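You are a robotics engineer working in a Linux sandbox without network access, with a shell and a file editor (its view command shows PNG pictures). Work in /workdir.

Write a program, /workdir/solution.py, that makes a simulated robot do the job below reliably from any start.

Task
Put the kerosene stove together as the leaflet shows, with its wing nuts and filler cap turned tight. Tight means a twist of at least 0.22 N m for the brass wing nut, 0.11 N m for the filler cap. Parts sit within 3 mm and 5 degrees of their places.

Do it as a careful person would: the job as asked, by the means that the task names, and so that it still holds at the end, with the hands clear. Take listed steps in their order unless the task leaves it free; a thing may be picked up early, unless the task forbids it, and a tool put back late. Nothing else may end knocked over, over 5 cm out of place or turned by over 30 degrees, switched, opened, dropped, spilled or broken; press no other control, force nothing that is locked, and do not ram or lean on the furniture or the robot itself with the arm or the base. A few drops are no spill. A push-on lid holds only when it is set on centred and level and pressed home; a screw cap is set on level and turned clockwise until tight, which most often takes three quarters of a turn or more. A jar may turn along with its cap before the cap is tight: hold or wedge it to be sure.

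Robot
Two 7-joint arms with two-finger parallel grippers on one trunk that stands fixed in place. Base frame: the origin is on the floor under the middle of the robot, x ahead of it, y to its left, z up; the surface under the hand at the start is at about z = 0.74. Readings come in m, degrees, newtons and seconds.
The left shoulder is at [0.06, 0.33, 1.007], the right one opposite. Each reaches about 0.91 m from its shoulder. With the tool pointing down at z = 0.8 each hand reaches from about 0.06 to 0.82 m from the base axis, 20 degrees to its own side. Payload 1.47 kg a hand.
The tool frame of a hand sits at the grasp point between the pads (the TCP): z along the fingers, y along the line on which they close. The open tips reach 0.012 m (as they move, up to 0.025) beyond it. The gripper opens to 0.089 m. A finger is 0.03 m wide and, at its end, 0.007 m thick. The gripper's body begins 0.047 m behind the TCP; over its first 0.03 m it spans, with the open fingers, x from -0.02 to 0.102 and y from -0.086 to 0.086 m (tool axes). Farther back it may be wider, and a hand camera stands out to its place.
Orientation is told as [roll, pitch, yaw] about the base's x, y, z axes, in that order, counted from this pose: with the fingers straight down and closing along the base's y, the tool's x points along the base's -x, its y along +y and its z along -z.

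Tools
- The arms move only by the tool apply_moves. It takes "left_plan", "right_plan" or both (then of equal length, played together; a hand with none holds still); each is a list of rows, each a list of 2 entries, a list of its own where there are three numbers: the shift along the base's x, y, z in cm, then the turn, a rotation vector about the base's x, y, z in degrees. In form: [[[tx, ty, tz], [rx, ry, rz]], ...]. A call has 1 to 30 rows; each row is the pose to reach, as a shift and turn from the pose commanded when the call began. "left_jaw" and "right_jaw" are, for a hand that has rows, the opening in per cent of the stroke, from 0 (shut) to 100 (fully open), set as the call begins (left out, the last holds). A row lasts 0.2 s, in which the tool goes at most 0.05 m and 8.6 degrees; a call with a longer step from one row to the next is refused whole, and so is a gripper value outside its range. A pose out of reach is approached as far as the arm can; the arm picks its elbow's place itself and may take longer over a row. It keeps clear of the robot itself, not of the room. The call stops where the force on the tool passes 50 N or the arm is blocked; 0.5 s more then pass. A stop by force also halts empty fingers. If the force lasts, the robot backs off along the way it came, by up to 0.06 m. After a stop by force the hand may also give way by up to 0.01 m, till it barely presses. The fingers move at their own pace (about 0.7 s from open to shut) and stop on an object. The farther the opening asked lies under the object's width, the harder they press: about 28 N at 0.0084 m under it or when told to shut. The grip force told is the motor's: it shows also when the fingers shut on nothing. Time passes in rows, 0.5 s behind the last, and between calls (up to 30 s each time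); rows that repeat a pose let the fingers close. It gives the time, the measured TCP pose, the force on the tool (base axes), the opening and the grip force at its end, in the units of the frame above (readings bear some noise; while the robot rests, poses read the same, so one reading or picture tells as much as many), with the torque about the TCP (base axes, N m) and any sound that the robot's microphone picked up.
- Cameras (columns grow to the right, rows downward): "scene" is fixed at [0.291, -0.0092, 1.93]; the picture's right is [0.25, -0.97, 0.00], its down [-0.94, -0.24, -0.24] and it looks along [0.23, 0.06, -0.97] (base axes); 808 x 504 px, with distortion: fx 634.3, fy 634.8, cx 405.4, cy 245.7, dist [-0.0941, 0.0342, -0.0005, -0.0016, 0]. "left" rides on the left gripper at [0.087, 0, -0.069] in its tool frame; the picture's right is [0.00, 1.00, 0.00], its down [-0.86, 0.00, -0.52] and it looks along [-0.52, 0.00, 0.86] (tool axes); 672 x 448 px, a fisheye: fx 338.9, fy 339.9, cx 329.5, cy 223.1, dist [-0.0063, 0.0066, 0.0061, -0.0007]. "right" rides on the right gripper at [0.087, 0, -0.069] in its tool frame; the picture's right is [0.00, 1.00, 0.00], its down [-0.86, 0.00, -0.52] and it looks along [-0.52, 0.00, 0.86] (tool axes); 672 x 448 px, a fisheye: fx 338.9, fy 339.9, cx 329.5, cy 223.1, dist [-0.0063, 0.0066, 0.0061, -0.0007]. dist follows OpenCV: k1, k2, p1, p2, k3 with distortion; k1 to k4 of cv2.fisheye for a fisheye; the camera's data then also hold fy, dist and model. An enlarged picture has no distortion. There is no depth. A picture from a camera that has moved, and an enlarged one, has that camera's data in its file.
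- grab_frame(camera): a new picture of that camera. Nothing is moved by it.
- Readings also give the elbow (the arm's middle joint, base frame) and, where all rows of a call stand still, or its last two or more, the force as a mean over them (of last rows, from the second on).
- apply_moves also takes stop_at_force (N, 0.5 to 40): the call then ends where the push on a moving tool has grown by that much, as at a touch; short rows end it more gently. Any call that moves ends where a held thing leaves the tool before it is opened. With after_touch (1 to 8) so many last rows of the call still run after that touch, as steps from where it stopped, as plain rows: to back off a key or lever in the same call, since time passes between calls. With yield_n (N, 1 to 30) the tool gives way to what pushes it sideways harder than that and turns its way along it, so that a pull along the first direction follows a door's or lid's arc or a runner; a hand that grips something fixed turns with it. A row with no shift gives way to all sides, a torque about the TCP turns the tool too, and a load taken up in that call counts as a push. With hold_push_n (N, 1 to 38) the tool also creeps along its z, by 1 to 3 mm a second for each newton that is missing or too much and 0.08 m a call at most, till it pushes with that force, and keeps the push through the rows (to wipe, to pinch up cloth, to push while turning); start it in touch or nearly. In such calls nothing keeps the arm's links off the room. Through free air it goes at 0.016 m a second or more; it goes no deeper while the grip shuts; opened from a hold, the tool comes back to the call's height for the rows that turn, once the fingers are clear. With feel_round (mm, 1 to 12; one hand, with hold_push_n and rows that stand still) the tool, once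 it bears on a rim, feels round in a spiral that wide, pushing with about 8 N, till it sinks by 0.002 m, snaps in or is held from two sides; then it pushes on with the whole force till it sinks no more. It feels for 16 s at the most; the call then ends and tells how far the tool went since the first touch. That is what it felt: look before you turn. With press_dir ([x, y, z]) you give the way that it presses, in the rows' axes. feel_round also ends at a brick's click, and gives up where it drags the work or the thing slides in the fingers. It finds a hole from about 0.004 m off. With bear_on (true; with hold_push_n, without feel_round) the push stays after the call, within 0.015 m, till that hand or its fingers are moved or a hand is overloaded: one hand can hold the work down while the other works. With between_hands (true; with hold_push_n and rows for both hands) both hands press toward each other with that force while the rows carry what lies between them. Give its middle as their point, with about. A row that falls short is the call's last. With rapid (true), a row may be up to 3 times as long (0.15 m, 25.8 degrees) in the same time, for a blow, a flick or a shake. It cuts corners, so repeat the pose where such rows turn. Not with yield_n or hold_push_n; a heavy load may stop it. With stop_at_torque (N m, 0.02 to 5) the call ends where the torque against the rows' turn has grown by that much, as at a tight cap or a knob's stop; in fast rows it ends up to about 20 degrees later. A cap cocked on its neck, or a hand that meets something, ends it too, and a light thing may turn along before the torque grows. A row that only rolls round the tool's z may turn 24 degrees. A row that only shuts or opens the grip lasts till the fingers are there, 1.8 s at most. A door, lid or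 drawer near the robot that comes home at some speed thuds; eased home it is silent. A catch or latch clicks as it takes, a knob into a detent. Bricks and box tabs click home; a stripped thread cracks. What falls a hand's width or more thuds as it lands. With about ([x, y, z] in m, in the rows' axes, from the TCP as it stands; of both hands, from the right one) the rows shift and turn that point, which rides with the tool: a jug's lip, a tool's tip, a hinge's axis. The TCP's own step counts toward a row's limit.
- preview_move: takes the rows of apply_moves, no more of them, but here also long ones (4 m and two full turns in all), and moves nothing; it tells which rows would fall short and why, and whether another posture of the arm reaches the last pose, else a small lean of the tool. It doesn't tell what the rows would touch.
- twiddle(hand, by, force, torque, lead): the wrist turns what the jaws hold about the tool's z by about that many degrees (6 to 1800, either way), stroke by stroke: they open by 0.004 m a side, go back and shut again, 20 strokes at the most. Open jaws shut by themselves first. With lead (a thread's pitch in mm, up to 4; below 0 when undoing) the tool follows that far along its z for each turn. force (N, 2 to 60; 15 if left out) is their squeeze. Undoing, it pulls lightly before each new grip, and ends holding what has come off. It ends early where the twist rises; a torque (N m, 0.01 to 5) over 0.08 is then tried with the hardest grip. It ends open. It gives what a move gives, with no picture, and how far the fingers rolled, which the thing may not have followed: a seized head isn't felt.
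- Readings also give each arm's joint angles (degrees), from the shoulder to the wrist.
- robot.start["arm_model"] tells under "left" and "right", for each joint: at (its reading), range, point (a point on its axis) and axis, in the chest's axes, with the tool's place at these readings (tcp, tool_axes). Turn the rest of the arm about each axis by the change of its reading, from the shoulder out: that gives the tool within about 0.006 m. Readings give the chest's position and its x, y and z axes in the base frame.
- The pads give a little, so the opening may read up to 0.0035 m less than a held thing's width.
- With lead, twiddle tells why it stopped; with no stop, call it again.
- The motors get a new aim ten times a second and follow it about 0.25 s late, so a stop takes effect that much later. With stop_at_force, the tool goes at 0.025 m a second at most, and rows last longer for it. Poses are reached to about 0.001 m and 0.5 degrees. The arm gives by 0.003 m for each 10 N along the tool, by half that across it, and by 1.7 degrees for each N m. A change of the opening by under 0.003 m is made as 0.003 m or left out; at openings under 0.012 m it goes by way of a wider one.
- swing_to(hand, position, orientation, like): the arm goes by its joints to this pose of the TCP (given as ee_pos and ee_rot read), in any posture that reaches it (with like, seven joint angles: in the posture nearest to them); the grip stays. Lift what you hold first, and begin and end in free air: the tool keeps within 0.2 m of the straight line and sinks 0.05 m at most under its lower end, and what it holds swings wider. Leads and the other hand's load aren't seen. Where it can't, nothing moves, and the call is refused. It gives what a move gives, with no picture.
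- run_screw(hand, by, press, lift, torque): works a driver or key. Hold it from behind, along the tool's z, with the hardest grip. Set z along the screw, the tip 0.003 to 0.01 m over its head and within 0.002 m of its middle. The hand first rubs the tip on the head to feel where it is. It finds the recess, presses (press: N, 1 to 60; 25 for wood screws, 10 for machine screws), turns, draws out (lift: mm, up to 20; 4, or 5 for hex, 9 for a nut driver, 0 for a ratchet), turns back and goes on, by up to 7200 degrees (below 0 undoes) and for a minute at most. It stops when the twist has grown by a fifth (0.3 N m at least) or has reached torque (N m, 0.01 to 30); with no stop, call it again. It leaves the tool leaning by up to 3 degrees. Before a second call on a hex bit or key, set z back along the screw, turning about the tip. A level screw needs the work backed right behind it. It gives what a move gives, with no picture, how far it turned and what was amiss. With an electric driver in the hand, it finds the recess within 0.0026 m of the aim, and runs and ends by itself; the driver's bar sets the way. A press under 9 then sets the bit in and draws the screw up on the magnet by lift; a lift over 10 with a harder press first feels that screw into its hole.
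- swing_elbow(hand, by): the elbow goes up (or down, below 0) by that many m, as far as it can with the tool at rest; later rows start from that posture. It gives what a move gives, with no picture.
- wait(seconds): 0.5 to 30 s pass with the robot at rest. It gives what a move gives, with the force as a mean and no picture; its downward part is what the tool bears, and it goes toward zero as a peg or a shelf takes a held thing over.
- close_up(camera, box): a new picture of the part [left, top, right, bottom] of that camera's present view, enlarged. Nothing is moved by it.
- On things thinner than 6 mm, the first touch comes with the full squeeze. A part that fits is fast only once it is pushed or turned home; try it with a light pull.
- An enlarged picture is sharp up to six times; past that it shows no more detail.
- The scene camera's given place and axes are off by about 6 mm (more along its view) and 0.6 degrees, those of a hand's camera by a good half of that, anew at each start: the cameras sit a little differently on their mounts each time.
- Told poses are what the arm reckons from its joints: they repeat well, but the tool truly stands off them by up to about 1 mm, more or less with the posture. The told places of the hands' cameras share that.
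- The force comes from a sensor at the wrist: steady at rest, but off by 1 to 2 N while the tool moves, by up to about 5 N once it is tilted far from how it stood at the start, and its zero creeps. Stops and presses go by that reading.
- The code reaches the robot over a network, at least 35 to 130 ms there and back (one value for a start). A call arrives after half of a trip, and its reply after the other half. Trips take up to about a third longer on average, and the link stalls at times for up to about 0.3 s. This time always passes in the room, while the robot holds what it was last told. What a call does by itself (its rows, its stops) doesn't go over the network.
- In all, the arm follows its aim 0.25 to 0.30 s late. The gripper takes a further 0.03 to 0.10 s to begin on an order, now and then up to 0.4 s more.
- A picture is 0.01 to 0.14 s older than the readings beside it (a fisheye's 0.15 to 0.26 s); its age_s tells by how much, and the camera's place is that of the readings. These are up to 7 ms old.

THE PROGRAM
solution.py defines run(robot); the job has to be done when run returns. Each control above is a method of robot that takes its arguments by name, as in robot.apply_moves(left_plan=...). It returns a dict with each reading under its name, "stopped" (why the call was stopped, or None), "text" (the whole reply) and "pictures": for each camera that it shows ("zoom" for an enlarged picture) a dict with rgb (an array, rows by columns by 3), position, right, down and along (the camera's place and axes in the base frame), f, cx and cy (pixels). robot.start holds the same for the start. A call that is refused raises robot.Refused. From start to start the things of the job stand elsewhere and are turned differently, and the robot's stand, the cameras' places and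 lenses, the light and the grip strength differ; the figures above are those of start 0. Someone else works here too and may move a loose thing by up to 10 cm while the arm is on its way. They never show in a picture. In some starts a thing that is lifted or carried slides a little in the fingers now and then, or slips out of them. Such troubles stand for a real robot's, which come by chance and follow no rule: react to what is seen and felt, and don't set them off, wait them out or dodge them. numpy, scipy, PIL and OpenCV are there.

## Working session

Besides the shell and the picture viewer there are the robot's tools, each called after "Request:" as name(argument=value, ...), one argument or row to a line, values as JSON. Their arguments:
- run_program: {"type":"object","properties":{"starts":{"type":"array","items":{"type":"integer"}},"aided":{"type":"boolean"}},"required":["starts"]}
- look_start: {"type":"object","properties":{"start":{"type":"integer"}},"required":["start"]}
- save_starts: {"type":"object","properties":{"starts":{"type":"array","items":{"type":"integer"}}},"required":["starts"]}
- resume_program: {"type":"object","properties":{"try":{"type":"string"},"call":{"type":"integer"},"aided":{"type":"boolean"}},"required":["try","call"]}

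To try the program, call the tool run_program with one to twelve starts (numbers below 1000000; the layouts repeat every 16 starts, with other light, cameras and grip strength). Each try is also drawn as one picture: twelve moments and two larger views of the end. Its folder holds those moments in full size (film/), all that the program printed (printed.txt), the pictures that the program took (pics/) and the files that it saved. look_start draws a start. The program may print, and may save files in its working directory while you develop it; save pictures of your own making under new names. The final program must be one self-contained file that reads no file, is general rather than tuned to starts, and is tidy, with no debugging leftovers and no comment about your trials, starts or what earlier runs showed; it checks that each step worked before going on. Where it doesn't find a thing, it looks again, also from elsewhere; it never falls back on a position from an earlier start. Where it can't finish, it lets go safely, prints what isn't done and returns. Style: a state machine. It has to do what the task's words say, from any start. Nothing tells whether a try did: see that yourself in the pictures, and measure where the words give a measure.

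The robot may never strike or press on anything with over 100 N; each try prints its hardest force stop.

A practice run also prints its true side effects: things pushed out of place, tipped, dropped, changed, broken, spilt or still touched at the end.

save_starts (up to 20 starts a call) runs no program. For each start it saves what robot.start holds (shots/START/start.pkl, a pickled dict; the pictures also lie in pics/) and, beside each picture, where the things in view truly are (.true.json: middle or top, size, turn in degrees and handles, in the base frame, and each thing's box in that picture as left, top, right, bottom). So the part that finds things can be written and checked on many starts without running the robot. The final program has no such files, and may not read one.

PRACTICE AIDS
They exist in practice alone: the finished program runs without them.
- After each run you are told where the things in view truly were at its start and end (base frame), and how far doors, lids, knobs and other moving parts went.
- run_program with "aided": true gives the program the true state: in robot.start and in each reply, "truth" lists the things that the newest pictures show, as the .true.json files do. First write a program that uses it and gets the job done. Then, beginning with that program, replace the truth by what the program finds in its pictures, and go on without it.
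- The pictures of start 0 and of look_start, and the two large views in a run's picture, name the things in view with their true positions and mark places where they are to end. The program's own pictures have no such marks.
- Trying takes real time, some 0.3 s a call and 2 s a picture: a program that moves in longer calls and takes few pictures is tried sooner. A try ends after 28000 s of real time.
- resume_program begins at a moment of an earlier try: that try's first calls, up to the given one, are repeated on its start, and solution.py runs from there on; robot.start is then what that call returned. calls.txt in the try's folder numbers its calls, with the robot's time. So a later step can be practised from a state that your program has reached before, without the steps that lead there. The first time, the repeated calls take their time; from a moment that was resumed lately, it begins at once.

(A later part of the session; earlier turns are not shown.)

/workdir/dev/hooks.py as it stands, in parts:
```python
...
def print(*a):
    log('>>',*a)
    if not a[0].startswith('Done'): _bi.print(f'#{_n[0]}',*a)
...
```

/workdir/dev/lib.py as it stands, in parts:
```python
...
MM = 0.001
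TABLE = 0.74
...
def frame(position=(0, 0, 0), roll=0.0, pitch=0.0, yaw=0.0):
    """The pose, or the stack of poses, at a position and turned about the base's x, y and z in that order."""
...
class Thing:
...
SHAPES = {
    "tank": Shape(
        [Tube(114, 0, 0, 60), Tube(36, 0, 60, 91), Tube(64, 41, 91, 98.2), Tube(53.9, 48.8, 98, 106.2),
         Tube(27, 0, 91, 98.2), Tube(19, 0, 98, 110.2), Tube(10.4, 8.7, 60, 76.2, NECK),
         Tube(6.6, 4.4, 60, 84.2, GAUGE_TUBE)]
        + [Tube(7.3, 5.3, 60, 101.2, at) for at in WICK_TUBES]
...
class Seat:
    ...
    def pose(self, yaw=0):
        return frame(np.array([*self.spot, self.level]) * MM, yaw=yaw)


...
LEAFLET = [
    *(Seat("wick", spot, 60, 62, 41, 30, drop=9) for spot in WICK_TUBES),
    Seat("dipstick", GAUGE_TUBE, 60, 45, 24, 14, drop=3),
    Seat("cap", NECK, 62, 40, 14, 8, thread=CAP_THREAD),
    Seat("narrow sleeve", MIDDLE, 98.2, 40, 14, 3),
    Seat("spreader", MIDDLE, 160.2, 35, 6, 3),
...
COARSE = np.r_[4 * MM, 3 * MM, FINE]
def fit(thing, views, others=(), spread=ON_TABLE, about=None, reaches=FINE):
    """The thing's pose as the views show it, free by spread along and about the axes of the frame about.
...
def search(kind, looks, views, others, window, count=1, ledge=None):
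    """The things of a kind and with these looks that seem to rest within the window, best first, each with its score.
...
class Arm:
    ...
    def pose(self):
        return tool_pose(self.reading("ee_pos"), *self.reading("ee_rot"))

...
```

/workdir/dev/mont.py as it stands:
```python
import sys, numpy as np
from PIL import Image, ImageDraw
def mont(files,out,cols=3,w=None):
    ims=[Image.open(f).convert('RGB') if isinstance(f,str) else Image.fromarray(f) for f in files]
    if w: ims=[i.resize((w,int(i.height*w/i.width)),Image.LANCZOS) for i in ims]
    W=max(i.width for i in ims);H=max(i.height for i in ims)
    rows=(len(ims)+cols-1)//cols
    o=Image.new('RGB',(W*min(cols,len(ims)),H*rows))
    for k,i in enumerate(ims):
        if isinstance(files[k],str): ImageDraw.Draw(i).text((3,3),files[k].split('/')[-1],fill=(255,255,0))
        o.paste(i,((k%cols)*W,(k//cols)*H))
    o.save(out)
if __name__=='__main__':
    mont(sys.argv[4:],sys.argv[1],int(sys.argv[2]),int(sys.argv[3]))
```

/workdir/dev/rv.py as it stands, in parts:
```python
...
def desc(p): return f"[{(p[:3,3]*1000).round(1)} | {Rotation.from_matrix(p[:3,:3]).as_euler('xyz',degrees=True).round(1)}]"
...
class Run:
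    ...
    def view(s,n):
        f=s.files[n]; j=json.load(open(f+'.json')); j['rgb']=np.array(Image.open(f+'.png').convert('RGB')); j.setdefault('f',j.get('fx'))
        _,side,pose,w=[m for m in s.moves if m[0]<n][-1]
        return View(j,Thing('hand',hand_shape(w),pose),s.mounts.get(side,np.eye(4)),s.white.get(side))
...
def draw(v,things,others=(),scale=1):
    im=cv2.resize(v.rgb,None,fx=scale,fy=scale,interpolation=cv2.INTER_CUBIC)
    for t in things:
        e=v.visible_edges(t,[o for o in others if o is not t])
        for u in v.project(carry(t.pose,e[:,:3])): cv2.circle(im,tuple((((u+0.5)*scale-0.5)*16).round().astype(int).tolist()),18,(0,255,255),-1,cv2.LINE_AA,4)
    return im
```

View /workdir/v/m1.png

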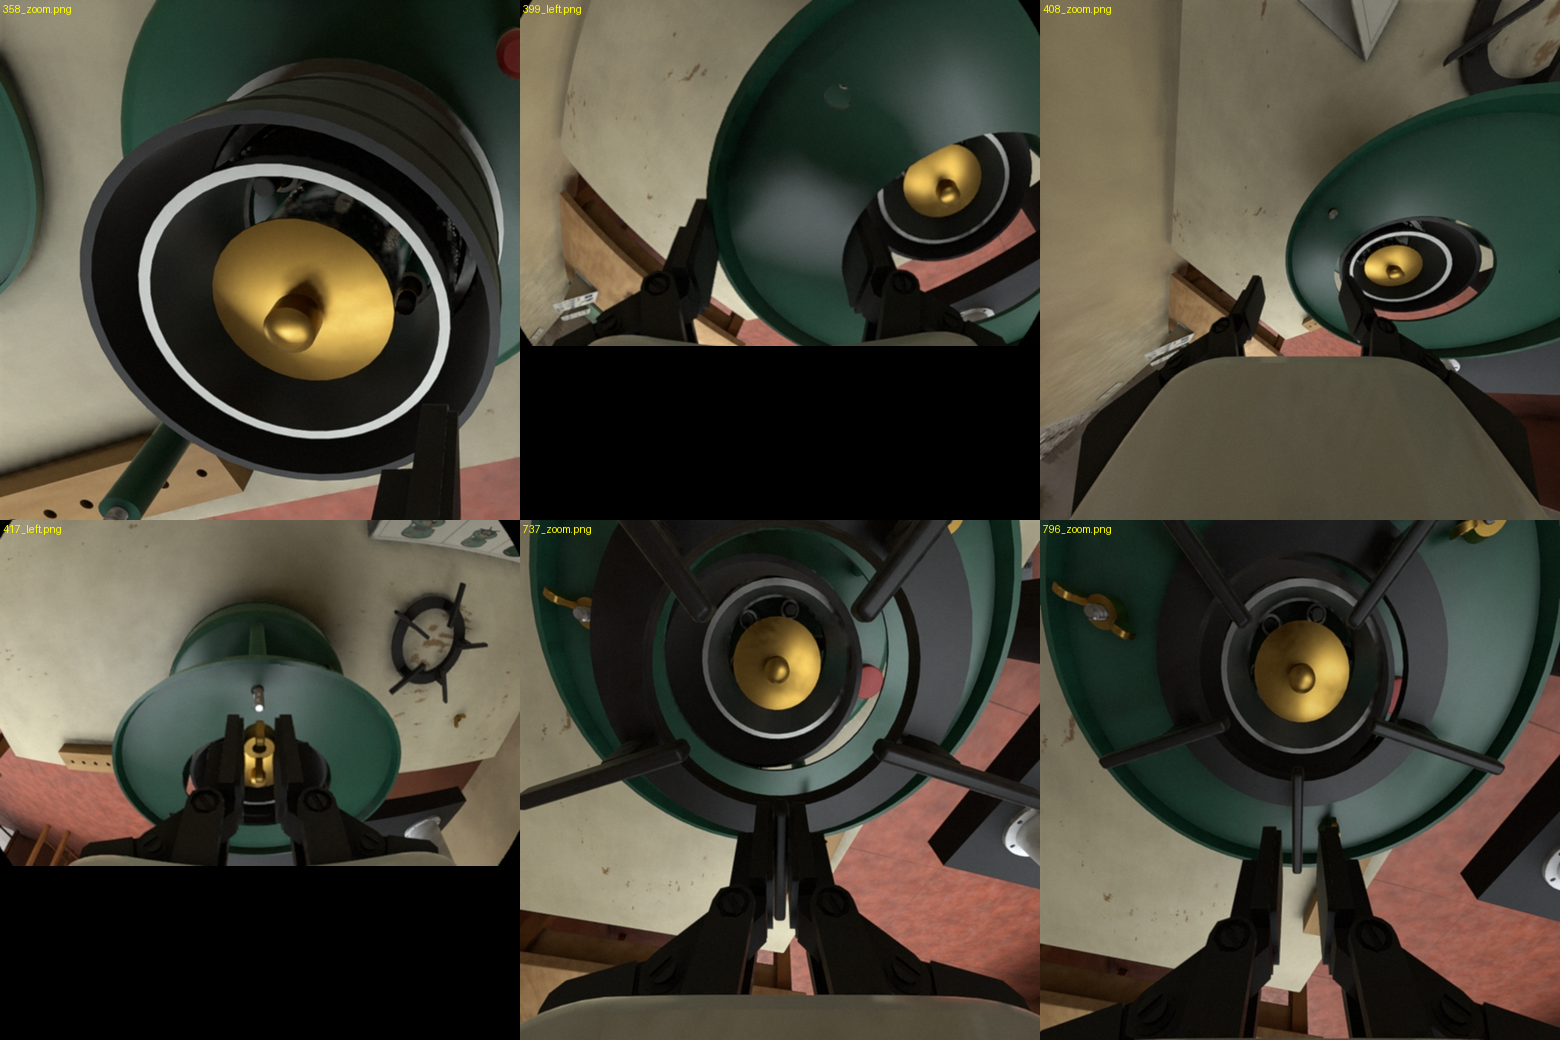

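```bash
cd /workdir && grep -n "^def \|^class \|    def " src/c_vision.py | head -60; sed -n '/^def fit(/,/^def fit_at_rest/p' src/c_vision.py
```

```text
5:class View:
8:    def __init__(self, picture, hand, mount, white):
22:    def eye(self):
26:    def open_field(self):
31:    def beside(self, things):
40:    def pixels(self, seen):
49:    def project(self, points):
52:    def apart(self, one, other):
56:    def inside(self, pixels, border=2):
60:    def sample(image, pixels):
63:    def visible_edges(self, thing, others):
70:    def contrast(self, poses, edges, grain):
80:    def trace(self, placed, edges, reach):
102:class Match:
109:def solve(thing, views, others, place, spread, reaches, guides=None):
128:        def misfit(trial):
151:def fit(thing, views, others=(), spread=ON_TABLE, about=None, reaches=FINE):
161:    def place(x):
172:def best_fit(thing, poses, *arguments):
178:def best_place(thing, views, others, yaws=(0,), steps=0, grain=1.3 * MM, about=None):
195:def fit_mount(thing, views, mount):
200:    def place(x):
212:def ramp(values, low, high):
216:def dark_specks(light):
231:class Looks:
265:def table_colour(views):
275:def coloured(rgb, white, colour):
281:def from_above(views, others, window, level):
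294:def votes(looks, views, others, window):
311:    def spread(layer, kernel):
314:    def score(yaw):
334:def clearest(views, point, others):
336:    def sharpness(view):
344:def search(kind, looks, views, others, window, count=1, ledge=None):
374:def settle(thing, views, others):
390:def fit_at_rest(thing, views, others):
399:def find_near(thing, views, others):
407:def find_exactly(thing, view, others):
419:def find_lie(thing, views, others):
433:def likeliest(thing, poses, views, others, grain):
443:def find_askew(thing, views, others):
453:def find_held(thing, view, others, pads):
455:    def slid(xs, zs, rolls, pitches):
459:    def best_of(starts):
481:def search_stove(stove, parts, view, others):
493:def wicks_in(rack, views, others):
495:    def stocked(yaw):
def fit(thing, views, others=(), spread=ON_TABLE, about=None, reaches=FINE):
    """The thing's pose as the views show it, free by spread along and about the axes of the frame about.

    The model's size is a little free too, so that a small error in it isn't taken for a change of distance.
    """
    about = frame(thing.position) if about is None else about
    rest = inverse(about) @ thing.pose
    cameras = [inverse(view.pose) @ about for view in views]
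    middle = frame(thing.shape.middle)

    def place(x):
        pose = twist(x[:6]) @ rest @ middle @ np.diag([1 + x[6]] * 3 + [1]) @ inverse(middle)
        return [camera @ pose for camera in cameras]

    x, match = solve(thing, views, others, place, [*spread, 0.3 * MM / thing.shape.reach], reaches)
    pose = about @ twist(x[:6]) @ rest
    if not thing.shape.period and abs(pose[2, 2]) > 0.9:
        pose = pose @ frame(yaw=-bearing((inverse(thing.pose) @ pose)[:3, 0]))
    return pose, match


def best_fit(thing, poses, *arguments):
    """The best of the fits that begin at each of the poses."""
    fits = [fit(thing.at(pose), *arguments) for pose in poses]
    return max(fits, key=lambda fitted: fitted[1].share * fitted[1].count)


def best_place(thing, views, others, yaws=(0,), steps=0, grain=1.3 * MM, about=None):
    """The thing, turned about its spot and shifted by up to steps grains, where its edges lie on the most contrast."""
    about = thing.spot if about is None else about
    shifts = frame(grain * np.array(list(itertools.product(*[range(-steps, steps + 1)] * 2, [0]))))
    best = -np.inf, thing
    for pose in about @ frame(yaw=np.array(yaws)) @ inverse(about) @ thing.pose:
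        poses, scores = shifts @ pose, np.zeros(len(shifts))
        for view in views:
            edges = view.visible_edges(thing.at(pose), others)
            if len(edges):
                scores += view.contrast(poses, edges[::1 + len(edges) * len(poses) * len(yaws) // 500000], grain)
        placed = thing.at(poses[np.argmax(scores)])
        if scores.max() > max(best[0], 0) and (thing.standing or not overlaps(placed, others)):
            best = scores.max(), placed
    return best[1]


def fit_mount(thing, views, mount):
    """The way a hand's camera sits on its mount, from views of one thing from several sides."""
    about = frame(thing.position)
    rest = inverse(about) @ thing.pose

    def place(x):
        pose, seat = about @ twist(x[:6]) @ rest, mount @ twist(x[6:12])
        return [inverse(view.told @ seat @ twist(play)) @ pose for view, play in zip(views, x[12:].reshape(-1, 6))]

    spread = [10 * MM, 10 * MM, 0.3 * MM, 0.03, 0.03, 5] + [3 * MM, 3 * MM, 6 * MM] + [0.5] * 3
    spread += ([0.2 * MM] * 3 + [0.03] * 3) * len(views)
    guides = [inverse(view.pose) @ fit(best_place(thing, [view], [], steps=15), [view], [],
                                       (5 * MM, 5 * MM, 8 * MM, 1, 1, 1.5), reaches=COARSE)[0] for view in views]
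    x, match = solve(thing, views, [], place, spread, np.r_[MM, FINE], guides)
    return about @ twist(x[:6]) @ rest, mount @ twist(x[6:12]), match


def ramp(values, low, high):
    return np.clip((values - low) / (high - low), 0, 1)


def dark_specks(light):
    return cv2.blur(cv2.morphologyEx(light, cv2.MORPH_BLACKHAT, np.ones((3, 3), np.uint8)), (5, 5))


COLOURS = {
    "green": lambda red, blue, light: ramp(-red, 0.1, 0.3),
    "red": lambda red, blue, light: ramp(red, 0.4, 0.65),
    "brass": lambda red, blue, light: ramp(-blue, 0.12, 0.45) * ramp(-red, -0.5, -0.35),
    "wood": lambda red, blue, light: ramp(red, 0.04, 0.11) * ramp(-blue, 0.0, 0.08) * ramp(-red, -0.45, -0.35),
    "black": lambda red, blue, light: ramp(-light, 0.4, 0.9) * ramp(-np.abs(red), -0.3, -0.15),
    "pierced": lambda red, blue, light: ramp(dark_specks(light), 0.02, 0.08) * ramp(-np.abs(red), -0.15, -0.08),
}


@dataclass
class Looks:
    """How a part shows from above at a slant: edges and a coloured band round its heart, at one level (all in mm).

    They are round, or oblong if longer tells by how much each end lies farther out than the sides. The same colour
    just beyond the band counts against the part, by the factor apart.
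    """
    level: float
    edges: tuple = ()
    colour: str = None
    band: tuple = (0, 0)
    longer: float = 0
    apart: float = 1
    slant: float = 0


LOOKS = {
    "tank": [Looks(98, (27, 41, 64))],
    "plate": [Looks(7, (62, 120), "green", (66, 116))],
    "pan ring": [Looks(10, (54, 72), "black", (56, 70))],
    "chimney": [Looks(84, (57, 60)), Looks(75, (60,), "black", (0, 54), longer=-18, slant=90)],
    "wide sleeve": [Looks(78, (43, 46)), Looks(60, (46,), "pierced", (0, 38), longer=-7, slant=90)],
    "narrow sleeve": [Looks(68, (23, 26)), Looks(33, (26,), "pierced", (0, 20), longer=8, slant=90)],
    "spreader": [Looks(9, (28,), "brass", (0, 26)), Looks(18, (), "brass", (0, 22), slant=137)],
    "rack": [Looks(28, (), "wood", (0, 23), longer=95)],
    "cap": [Looks(17, (15,), "red", (0, 14)), Looks(20, (), "red", (0, 11), slant=90)],
    "dipstick": [Looks(8, (), "red", (0, 7), apart=2.5, slant=83.5)],
    "nut": [Looks(9, (), "brass", (0, 8))],
    "wick": [Looks(26, (), "brass", (0, 4)), Looks(4, (4,), "brass", (0, 3), longer=23, slant=90)],
}
LEDGES = {"tank": 60, "rack": 32, "plate": 2.5, "pan ring": 0, "chimney": 0, "wide sleeve": 0}
CELL = 2 * MM
FAINT, SURE = 0.1, 0.28


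def table_colour(views):
    """The colour that one camera gives to the bare table."""
    points = np.array(list(itertools.product(span(0.3, 0.8, 0.01), span(-0.45, 0.45, 0.01), [TABLE])))
    colours = np.vstack([view.sample(view.rgb, pixels[view.inside(pixels)][None])[0]
                         for view in views for pixels in [view.project(points)]]) + 4.0
    ratio = colours[:, 1] / colours[:, 0]
    plain = colours[(ratio > 0.72) & (ratio < 1.15)]
    return np.median(plain[plain[:, 1] > np.percentile(plain[:, 1], 35)], 0)


def coloured(rgb, white, colour):
    """How much each pixel has the colour, from 0 to 1, judged against the table's."""
    red, green, blue = np.moveaxis(np.log((rgb + np.float32(4)) / white.astype(np.float32)), -1, 0)
    return COLOURS[colour](red - green, blue - green, green)


def from_above(views, others, window, level):
    """For each view, the window of a level plane as it shows from straight above, and the weight of each cell."""
    cells = np.stack(np.meshgrid(*(np.arange(low, high, CELL) for low, high in zip(*window)), [TABLE + level],
                                 indexing="ij"), -1)[:, :, 0].astype(np.float32)
    for view in views:
        pixels = view.project(cells)
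        sharpness = view.focal[0] / length(cells - view.eye) ** 2
        weight = view.sample(view.open_field * view.beside(others), pixels) * sharpness ** 2
        if weight.any():
            shrink = max(0.3, 0.4 * CELL * view.focal[0] / (view.eye[2] - TABLE - level))
            yield view, view.sample(cv2.GaussianBlur(view.rgb, (0, 0), shrink), pixels), weight.astype(np.float32)


def votes(looks, views, others, window):
    """How much each cell of the window looks like the part's middle, and the best turn of a long part there."""
    sums, total = 0, 1e-3
    for view, rgb, weight in from_above(views, others, window, looks.level * MM):
        tones = np.sqrt(rgb / np.float32(255))
        down, right = (cv2.Sobel(tones, -1, dx, 1 - dx) / 8 for dx in (0, 1))
        strength = dot(down, down) + dot(right, right) + 0.02 ** 2
        layers = [(dot(down, down) - dot(right, right)) / strength, 2 * dot(down, right) / strength,
                  coloured(rgb, view.white, looks.colour) if looks.colour else 0 * weight]
        sums, total = sums + np.array(layers) * weight, total + weight
    if np.isscalar(sums):
        return np.zeros((1, 1)), np.zeros((1, 1))
    layers = (sums / total).astype(np.float32)
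    widest = max([*looks.edges, looks.band[1]]) * (1.3 if looks.longer else 1) + max(0, looks.longer)
    extent = int((widest + 16) * MM / CELL)
    x, y = np.mgrid[-extent:extent + 1, -extent:extent + 1] * CELL / MM

    def spread(layer, kernel):
        return cv2.filter2D(layer, -1, kernel.astype(np.float32), borderType=cv2.BORDER_CONSTANT)

    def score(yaw):
        (cos, sin), parts = polar(1, yaw), []
        radius = (np.maximum(np.abs(x * cos + y * sin) - looks.longer, np.abs(y * cos - x * sin)) if looks.longer
                  else np.hypot(x, y))
        if looks.edges:
            rings = sum(np.exp(-((radius - edge) / 1.5) ** 2) for edge in looks.edges)
            angle = 2 * np.arctan2(*np.gradient(radius)[::-1])
            aligned = spread(layers[0], rings * np.cos(angle)) + spread(layers[1], rings * np.sin(angle))
            parts.append(aligned / rings.sum())
        if looks.colour:
            band = (radius >= looks.band[0]) & (radius <= looks.band[1])
            rim = (radius > looks.band[1] + 5) & (radius < looks.band[1] + 14)
            parts.append(spread(layers[2], band / band.sum() - looks.apart * rim / rim.sum()))
        return np.prod(np.maximum(parts, 0), 0) ** (1 / len(parts))

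    yaws = np.arange(0, 180 if looks.longer else 1, 4)
    scores = np.array([score(yaw) for yaw in yaws], np.float32)
    return scores.max(0), yaws[scores.argmax(0)]


def clearest(views, point, others):
    """The three views that show the point best."""
    def sharpness(view):
        pixel = view.project(point[None])
        shown = (view.inside(pixel, 15)[0] and view.sample(view.open_field, pixel[None])[0, 0] > 0.5
                 and not hidden(point[None], view.eye, others)[0])
        return shown * view.focal[0] * (view.eye[2] - point[2]) / length(view.eye - point) ** 2
    return sorted((view for view in views if sharpness(view) > 0), key=sharpness, reverse=True)[:3]


def search(kind, looks, views, others, window, count=1, ledge=None):
    """The things of a kind and with these looks that seem to rest within the window, best first, each with its score.

    They rest in the open on the table, or at the height of a ledge. The search ends once it is sure of count things.
    """
    shape, floor = SHAPES[kind], ledge or TABLE
    looks = replace(looks, level=looks.level + (floor - TABLE) / MM)
    border = int((shape.reach + 0.015) / CELL)
    window = np.array(window) + np.array([[-1], [1]]) * border * CELL
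    higher = [other for other in others if other.top[2] > TABLE + looks.level * MM and not ledge]
    scores, turns = votes(looks, views, higher, window)
    scores[:border] = scores[-border:] = scores[:, :border] = scores[:, -border:] = 0
    found = []
    for _ in range(count + (3 if ledge else 6)):
        cell = np.unravel_index(np.argmax(scores), scores.shape)
        vote, place = float(scores[cell]), window[0] + CELL * np.array(cell)
        if vote < FAINT or sum(score >= max(vote, SURE) for score, _ in found) >= count:
            break
        cv2.circle(scores, (int(cell[1]), int(cell[0])), int(max(0.022, 0.6 * shape.radius) / CELL), 0, -1)
        outward = bearing(place - window.mean(0)) * bool(looks.slant)
        spot = frame((*place, floor), yaw=outward + wrap(turns[cell] - outward, 180))
        near = [other for other in others if length(other.position - spot[:3, 3]) < 0.45]
        chosen = clearest(views, np.r_[place, TABLE + looks.level * MM], near)
        if chosen and all(other.distance(spot[None, :3, 3] + (0, 0, 3 * MM))[0] > 2 * MM for other in near):
            pose, match = settle(Thing(kind, shape, spot @ resting(kind, looks.slant)), chosen, near)
            if not overlaps(Thing(kind, shape, pose), near):
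                found.append((vote * math.sqrt(match.share), Thing(kind, shape, pose)))
    return sorted((entry for entry in found if entry[0] >= FAINT), key=lambda entry: -entry[0])


def settle(thing, views, others):
    """The pose of a thing at rest whose place is roughly known, and whose turn is not unless it is the rack."""
    shape = thing.shape
    if thing.standing:
        half = 5 if thing.kind == "rack" else (shape.period or 0) / 2
    else:
        half = 90 if shape.reach > 0.04 else 180
    if thing.standing and LOOKS[thing.kind][0].edges:
        thing = best_place(thing, views, others, steps=4)
        thing = best_place(thing, views, others, span(-half, half, 1.5), about=thing.pose)
    else:
        grain = np.clip(shape.reach / 15, 1.3 * MM, 3.5 * MM)
        thing = best_place(thing, views, others, span(-half, half, math.degrees(grain / shape.reach)), 4, grain)
    return fit_at_rest(thing, views, others)


def fit_at_rest(thing, views, others):
```

```bash
cd /workdir/dev && cat > ch.py <<'EOF'
from rv import *
r=Run('062_start169')
tank=Thing('tank',SHAPES['tank'],frame((.575,.2,TABLE),yaw=-90))
def seated(k):
    s=[s for s in LEAFLET if s.kind==k][0]; return Thing(k,SHAPES[k],tank.pose@s.pose())
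ch,ws,sp,pl=map(seated,('chimney','wide sleeve','spreader','plate'))
ims=[]
for n in (319,323,330,340,349,351,358,360,366,368,375,377,383):
    v=r.view(n); oth=[tank,ws,sp]+[pl]*(n>362)
    p,m=fit(ch,[v],oth,(3*MM,3*MM,3*MM,5,5,1),reaches=COARSE)
    print(n,round(m.share,2),m.count,desc(p))
    if n in(323,340,351,358,360,366): ims.append(draw(v,[ch,ws],oth+[ch],1))
mont(ims,'/workdir/v/m1.png',3,560)
EOF
python ch.py
```

```text
319 0.9 212 [[573.9 198.8 837.6] | [ -0.1   0.  -90. ]]
323 0.67 2 [[575.  200.  838.3] | [ -0.3  -0.  -90. ]]
330 0.0 0 [[575.  200.  838.2] | [  0.   0. -90.]]
340 0.0 0 [[575.  200.  838.2] | [  0.   0. -90.]]
349 0.0 0 [[575.  200.  838.2] | [  0.   0. -90.]]
351 0.0 0 [[575.  200.  838.2] | [  0.   0. -90.]]
358 0.28 63 [[573.3 198.  837.9] | [  0.1  -0.3 -90. ]]
360 0.25 56 [[573.6 201.  837.5] | [  3.2   2.  -90. ]]
366 0.8 123 [[574.7 198.6 837.7] | [  0.5  -0.4 -90. ]]
368 0.0 0 [[575.  200.  838.2] | [  0.   0. -90.]]
375 0.8 35 [[575.  198.8 837.7] | [  1.   0. -90.]]
377 0.0 0 [[575.  200.  838.2] | [  0.   0. -90.]]
383 0.0 0 [[575.  200.  838.2] | [  0.   0. -90.]]
```

View /workdir/v/m1.png

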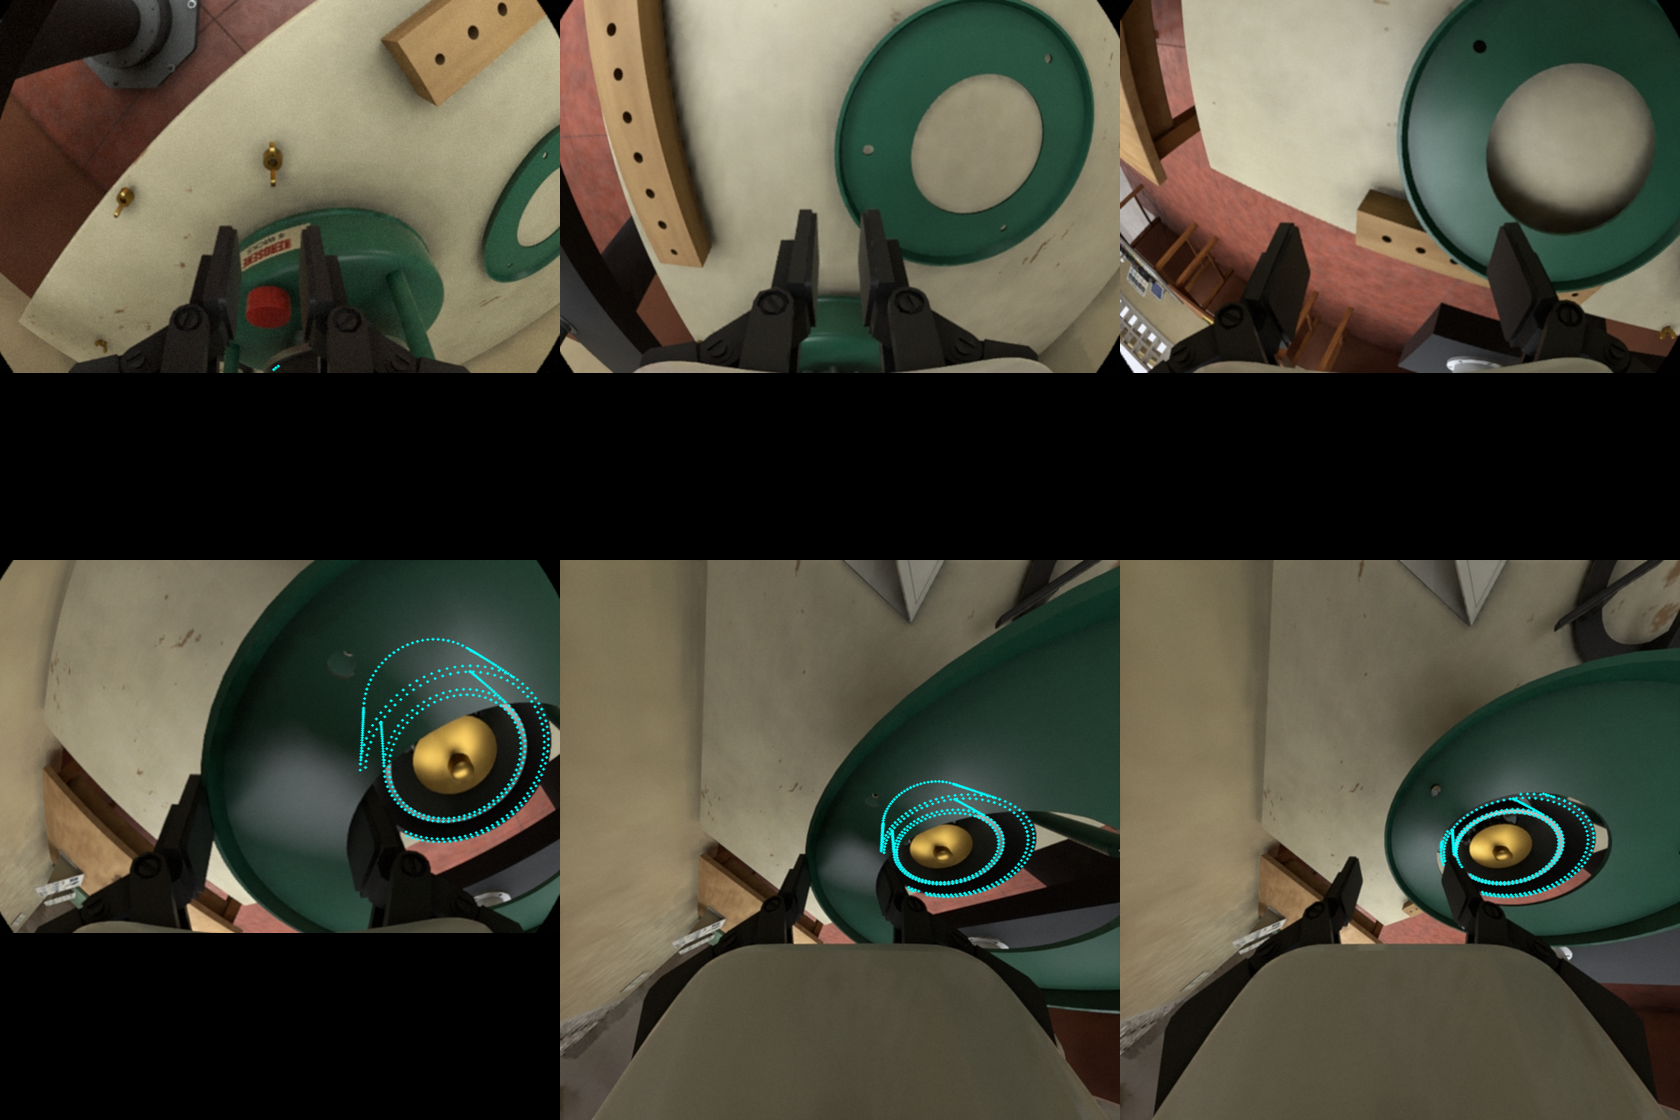

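```bash
cd /workdir/dev && cat > ch.py <<'EOF'
from rv import *
r=Run('062_start169')
tank=Thing('tank',SHAPES['tank'],frame((.575,.2,TABLE),yaw=-90))
def seated(k):
    s=[s for s in LEAFLET if s.kind==k][0]; return Thing(k,SHAPES[k],tank.pose@s.pose())
ch,ws,sp,pl=map(seated,('chimney','wide sleeve','spreader','plate'))
ims=[]
for n in [c for c in r.calls if c>374]:
    v=r.view(n); oth=[tank,ws,sp]+[pl]*(n>362)
    p,m=fit(ch,[v],oth,(3*MM,3*MM,3*MM,5,5,1),reaches=COARSE)
    if m.shown: print(n,round(m.share,2),m.count,m.shown,desc(p))
    if n in(482,584,681,683,731,733): ims.append(draw(v,[ch],oth+[ch],1))
mont(ims,'/workdir/v/m1.png',3,560)
EOF
python ch.py; grep -n SOUND ../runs/062_start169/log.txt | cut -c1-220
```

```text
375 0.8 35 44 [[575.  198.8 837.7] | [  1.   0. -90.]]
377 0.0 0 1 [[575.  200.  838.2] | [  0.   0. -90.]]
385 1.0 17 17 [[575.3 200.  838.2] | [  0.7   0.9 -90. ]]
387 0.9 38 42 [[577.1 200.1 838. ] | [  1.9   0.6 -90. ]]
474 0.52 16 31 [[576.4 198.8 837.7] | [ -0.6  -0.3 -90. ]]
482 0.34 14 41 [[576.2 202.2 845. ] | [  3.5  -5.6 -90. ]]
484 0.42 13 31 [[575.3 200.  839.1] | [ -2.6   0.9 -90. ]]
492 0.82 14 17 [[577.  203.1 840.2] | [ -5.2  -4.8 -90. ]]
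494 0.6 12 20 [[575.6 200.  837.9] | [  0.3   1.9 -90. ]]
584 0.2 23 116 [[574.5 199.4 840.3] | [  1.6   1.5 -90. ]]
594 0.33 11 33 [[576.6 198.8 836.4] | [ -0.3  -1.  -90. ]]
596 0.12 2 16 [[573.5 199.4 838.2] | [  4.2   1.5 -90. ]]
674 1.0 4 4 [[578.3 200.3 838.1] | [ -2.4  -0.2 -90. ]]
681 0.24 27 114 [[575.7 200.2 846.6] | [ -3.3  -0.2 -90. ]]
683 0.12 21 176 [[574.6 200.  837.9] | [  0.4   0.  -90. ]]
731 0.17 22 131 [[575.5 199.5 844.3] | [ -1.3   2.4 -90. ]]
733 0.1 18 176 [[574.7 199.6 838. ] | [  0.5  -0.2 -90. ]]
741 0.47 82 176 [[574.6 206.7 836.8] | [  0.4   2.8 -90. ]]
```

View /workdir/v/m1.png

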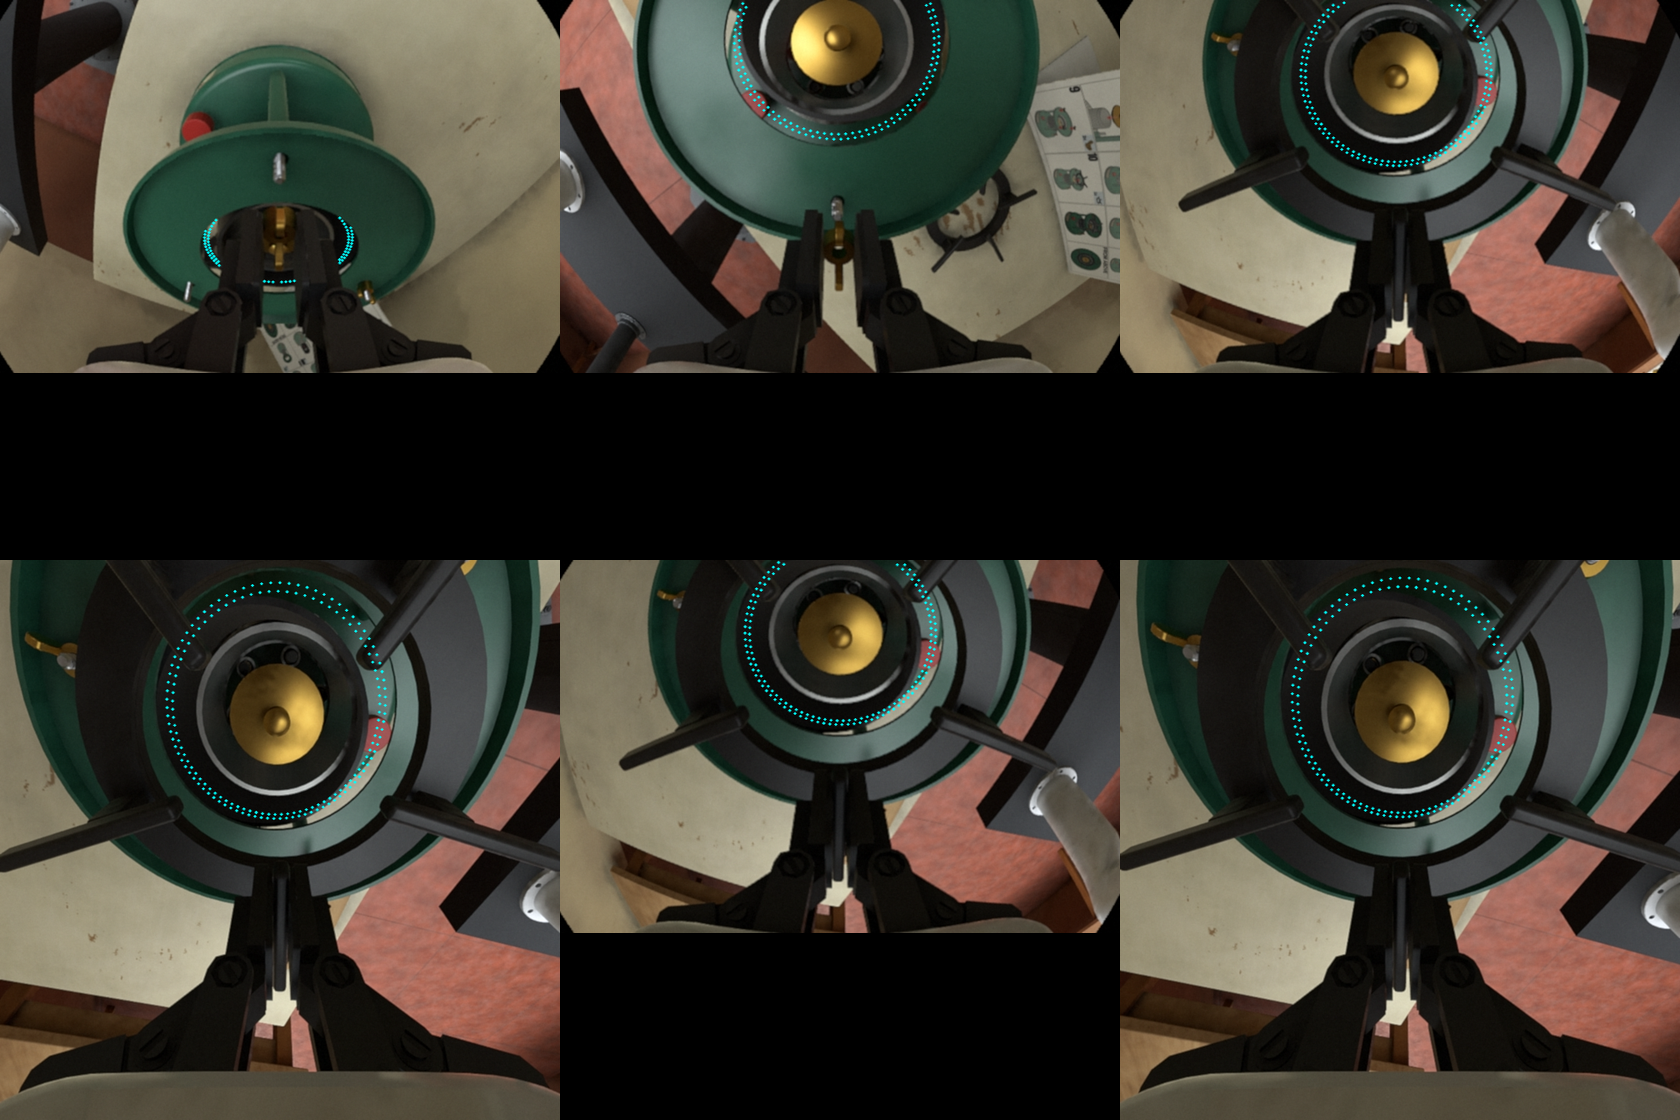

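```bash
cd /workdir/runs/062_start169 && sed -n "662,702p" log.txt | sed 's/ | q.*//' | cut -c1-150; echo ...; sed -n "575,662p" log.txt | python3 -c "
import sys,re
for l in sys.stdin:
    m=re.search(r' F(\S+) T(\S+)',l)
    if m:
        f=[float(x) for x in m[1].split(',')]
        if max(map(abs,f))>4: print(l.split(' | ')[0][:140])
"
```

```text
#465 t959 l3  P670.3,199.8,967.6 R0.1,-0.1,163.5 F-0.9,-0.1,0.5 T-0.02,-0.15,0.26 w5.9/10 
#466 t960 l3  P670.3,199.9,967.6 R0.1,-0.1,161.9 F-1.0,-0.2,0.5 T0.00,-0.21,0.27 w6.5/10 
#467 t961 l3  P670.3,199.9,967.6 R0.1,-0.1,160.2 F-1.0,0.2,0.4 T-0.06,-0.14,0.31 w6.8/10 
#468 t963 l3  P670.3,199.9,967.7 R0.1,-0.1,158.7 F-0.6,-0.1,0.7 T-0.03,-0.06,0.31 w6.8/11 
#469 t964 l3  P670.3,199.9,967.7 R0.1,-0.1,157.3 F-0.3,-0.3,0.5 T0.00,-0.01,0.32 w7.2/12 
#470 t965 l3  P670.3,199.9,967.7 R0.1,-0.1,155.6 F-0.5,-0.1,0.9 T-0.06,-0.13,0.35 w7.2/12 
#471 t966 l1 jaw=44.9 P670.3,199.9,967.7 R0.1,-0.1,154.6 F-0.6,0.1,0.9 T-0.02,-0.06,-0.01 w39.2/0 
#472 t968 l4  P670.1,199.3,1007.8 R0.1,-0.1,154.6 F-0.3,-0.2,0.8 T0.02,-0.02,0.00 w39.6/0 
>> Done: nut.
== plan nut real 1434
  errand nut left seat 1.5 -0,-10,106 -> -0,-10,-60 cpu 2
== fetch nut real 1436
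#473 t973 l13 jaw=29.2 P362.5,136.4,863.9 R0.0,-10.2,106.2 F-0.7,0.2,1.0 T-0.06,-0.08,-0.02 w26.5/0 
  fit review nut M(0.82,150) d0.9,-1.3,-0.0 r0.0,-0.0,0.7 s-0.7
  find_near fetch nut M(0.93,170) d0.1,-0.5,0.0 r0.0,0.0,1.0 s0.2
== pick nut real 1441
#476 t974 l1 force=4 P363.6,135.7,864.2 R-0.1,-10.1,107.3 F-0.3,0.1,1.1 T-0.05,-0.04,-0.01 w26.5/0 
#477 t979 l20 force=4 P363.0,135.5,769.0 R0.0,-10.1,107.2 F-0.6,0.1,0.9 T-0.04,-0.08,-0.02 w26.5/0 
#478 t980 l1 jaw=0 P363.5,136.0,768.9 R0.0,-10.1,107.2 F-0.7,0.2,0.6 T-0.06,-0.09,-0.02 w14.4/28 
#479 t982 l7  P363.2,136.3,864.3 R-0.1,-10.1,107.3 F-0.1,-0.3,0.3 T0.04,-0.01,-0.02 w14.4/28 
== aim nut real 1449
#480 t989 l30  P527.3,280.8,1004.7 R-0.1,-10.3,-60.1 F-0.8,-0.1,0.1 T0.02,-0.08,0.02 w14.4/28 
#481 t990 l1  P527.3,280.8,1004.7 R-0.1,-10.3,-60.2 F-0.6,0.2,0.3 T-0.03,-0.06,0.01 w14.4/28 
  fit look_at_stove tank M(0.56,422) d0.7,1.2,0.0 r-0.0,0.0,0.7 s0.1
  search_stove look_at_stove tank M(0.11,79) d-72.0,-201.2,0.0 r0.0,-0.1,-45.4 s-0.0
#483 t995 l2  P527.8,280.7,1001.3 R-0.1,-10.3,-59.7 F-0.9,0.0,0.2 T0.00,-0.10,0.01 w14.4/28 
  find_held look_at_load nut M(0.90,148) d0.1,-0.3,0.1 r0.5,-0.3,0.2 s-0.1
  find_exactly look_at_guide tank M(1.00,42) d0.2,-0.4,-0.0 r0.0,0.0,0.0 s-0.0
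== insert nut real 1470
#485 t997 l4 force=4 P527.7,280.4,985.5 R0.4,-10.0,-59.8 F-0.5,0.2,0.5 T-0.03,-0.04,0.01 w14.4/28 
#486 t999 l7 force=4 P528.0,280.7,973.6 R0.4,-10.0,-59.8 F-1.1,0.3,0.5 T-0.04,-0.12,0.02 w14.4/28 
#487 t1000 l4 force=4 P527.9,280.7,967.9 R0.4,-10.0,-59.8 F-0.7,0.2,0.5 T-0.02,-0.04,0.02 w14.4/28 the force on the tool chan
== release nut real 1477
#488 t1001 l1 jaw=25.3 P527.9,280.7,967.9 R0.4,-10.0,-59.8 F-0.6,0.2,0.6 T-0.03,-0.05,0.01 w22.0/0 
#489 t1002 l3  P527.6,280.5,1001.4 R0.4,-10.1,-59.8 F-1.0,0.4,0.3 T-0.06,-0.11,0.01 w22.0/0 
== check nut real 1480
  find_exactly look_at_guide tank M(0.83,30) d0.2,-0.3,-0.0 r0.0,0.0,-0.0 s-0.0
  fit looks_seated nut M(0.95,156) d0.1,0.2,-0.3 r-0.1,-0.1,-0.3 s0.3
== plan nut real 1481
== tighten nut real 1481
#491 t1009 l28 jaw=44.9 P526.5,282.2,999.0 R0.0,0.2,104.4 F-0.8,-0.1,0.8 T0.00,-0.09,0.00 w40.0/0 
...
```

```bash
cd /workdir/dev && cat > ch.py <<'EOF'
from rv import *
r=Run('062_start169')
tank=Thing('tank',SHAPES['tank'],frame((.575,.2,TABLE),yaw=-90))
def seated(k):
    s=[s for s in LEAFLET if s.kind==k][0]; return Thing(k,SHAPES[k],tank.pose@s.pose())
ch,ws,sp,pl=map(seated,('chimney','wide sleeve','spreader','plate'))
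ims=[]
for n in (375,387,474,482):
    v=r.view(n); oth=[tank,ws,sp]+[pl]*(n>362)
    v.rgb=(255*(v.rgb/255)**0.6).astype(np.uint8)
    ims.append(draw(v,[ch],oth+[ch],2))
mont(ims,'/workdir/v/m1.png',2,800)
EOF
python ch.py
```

```text
(no output)
```

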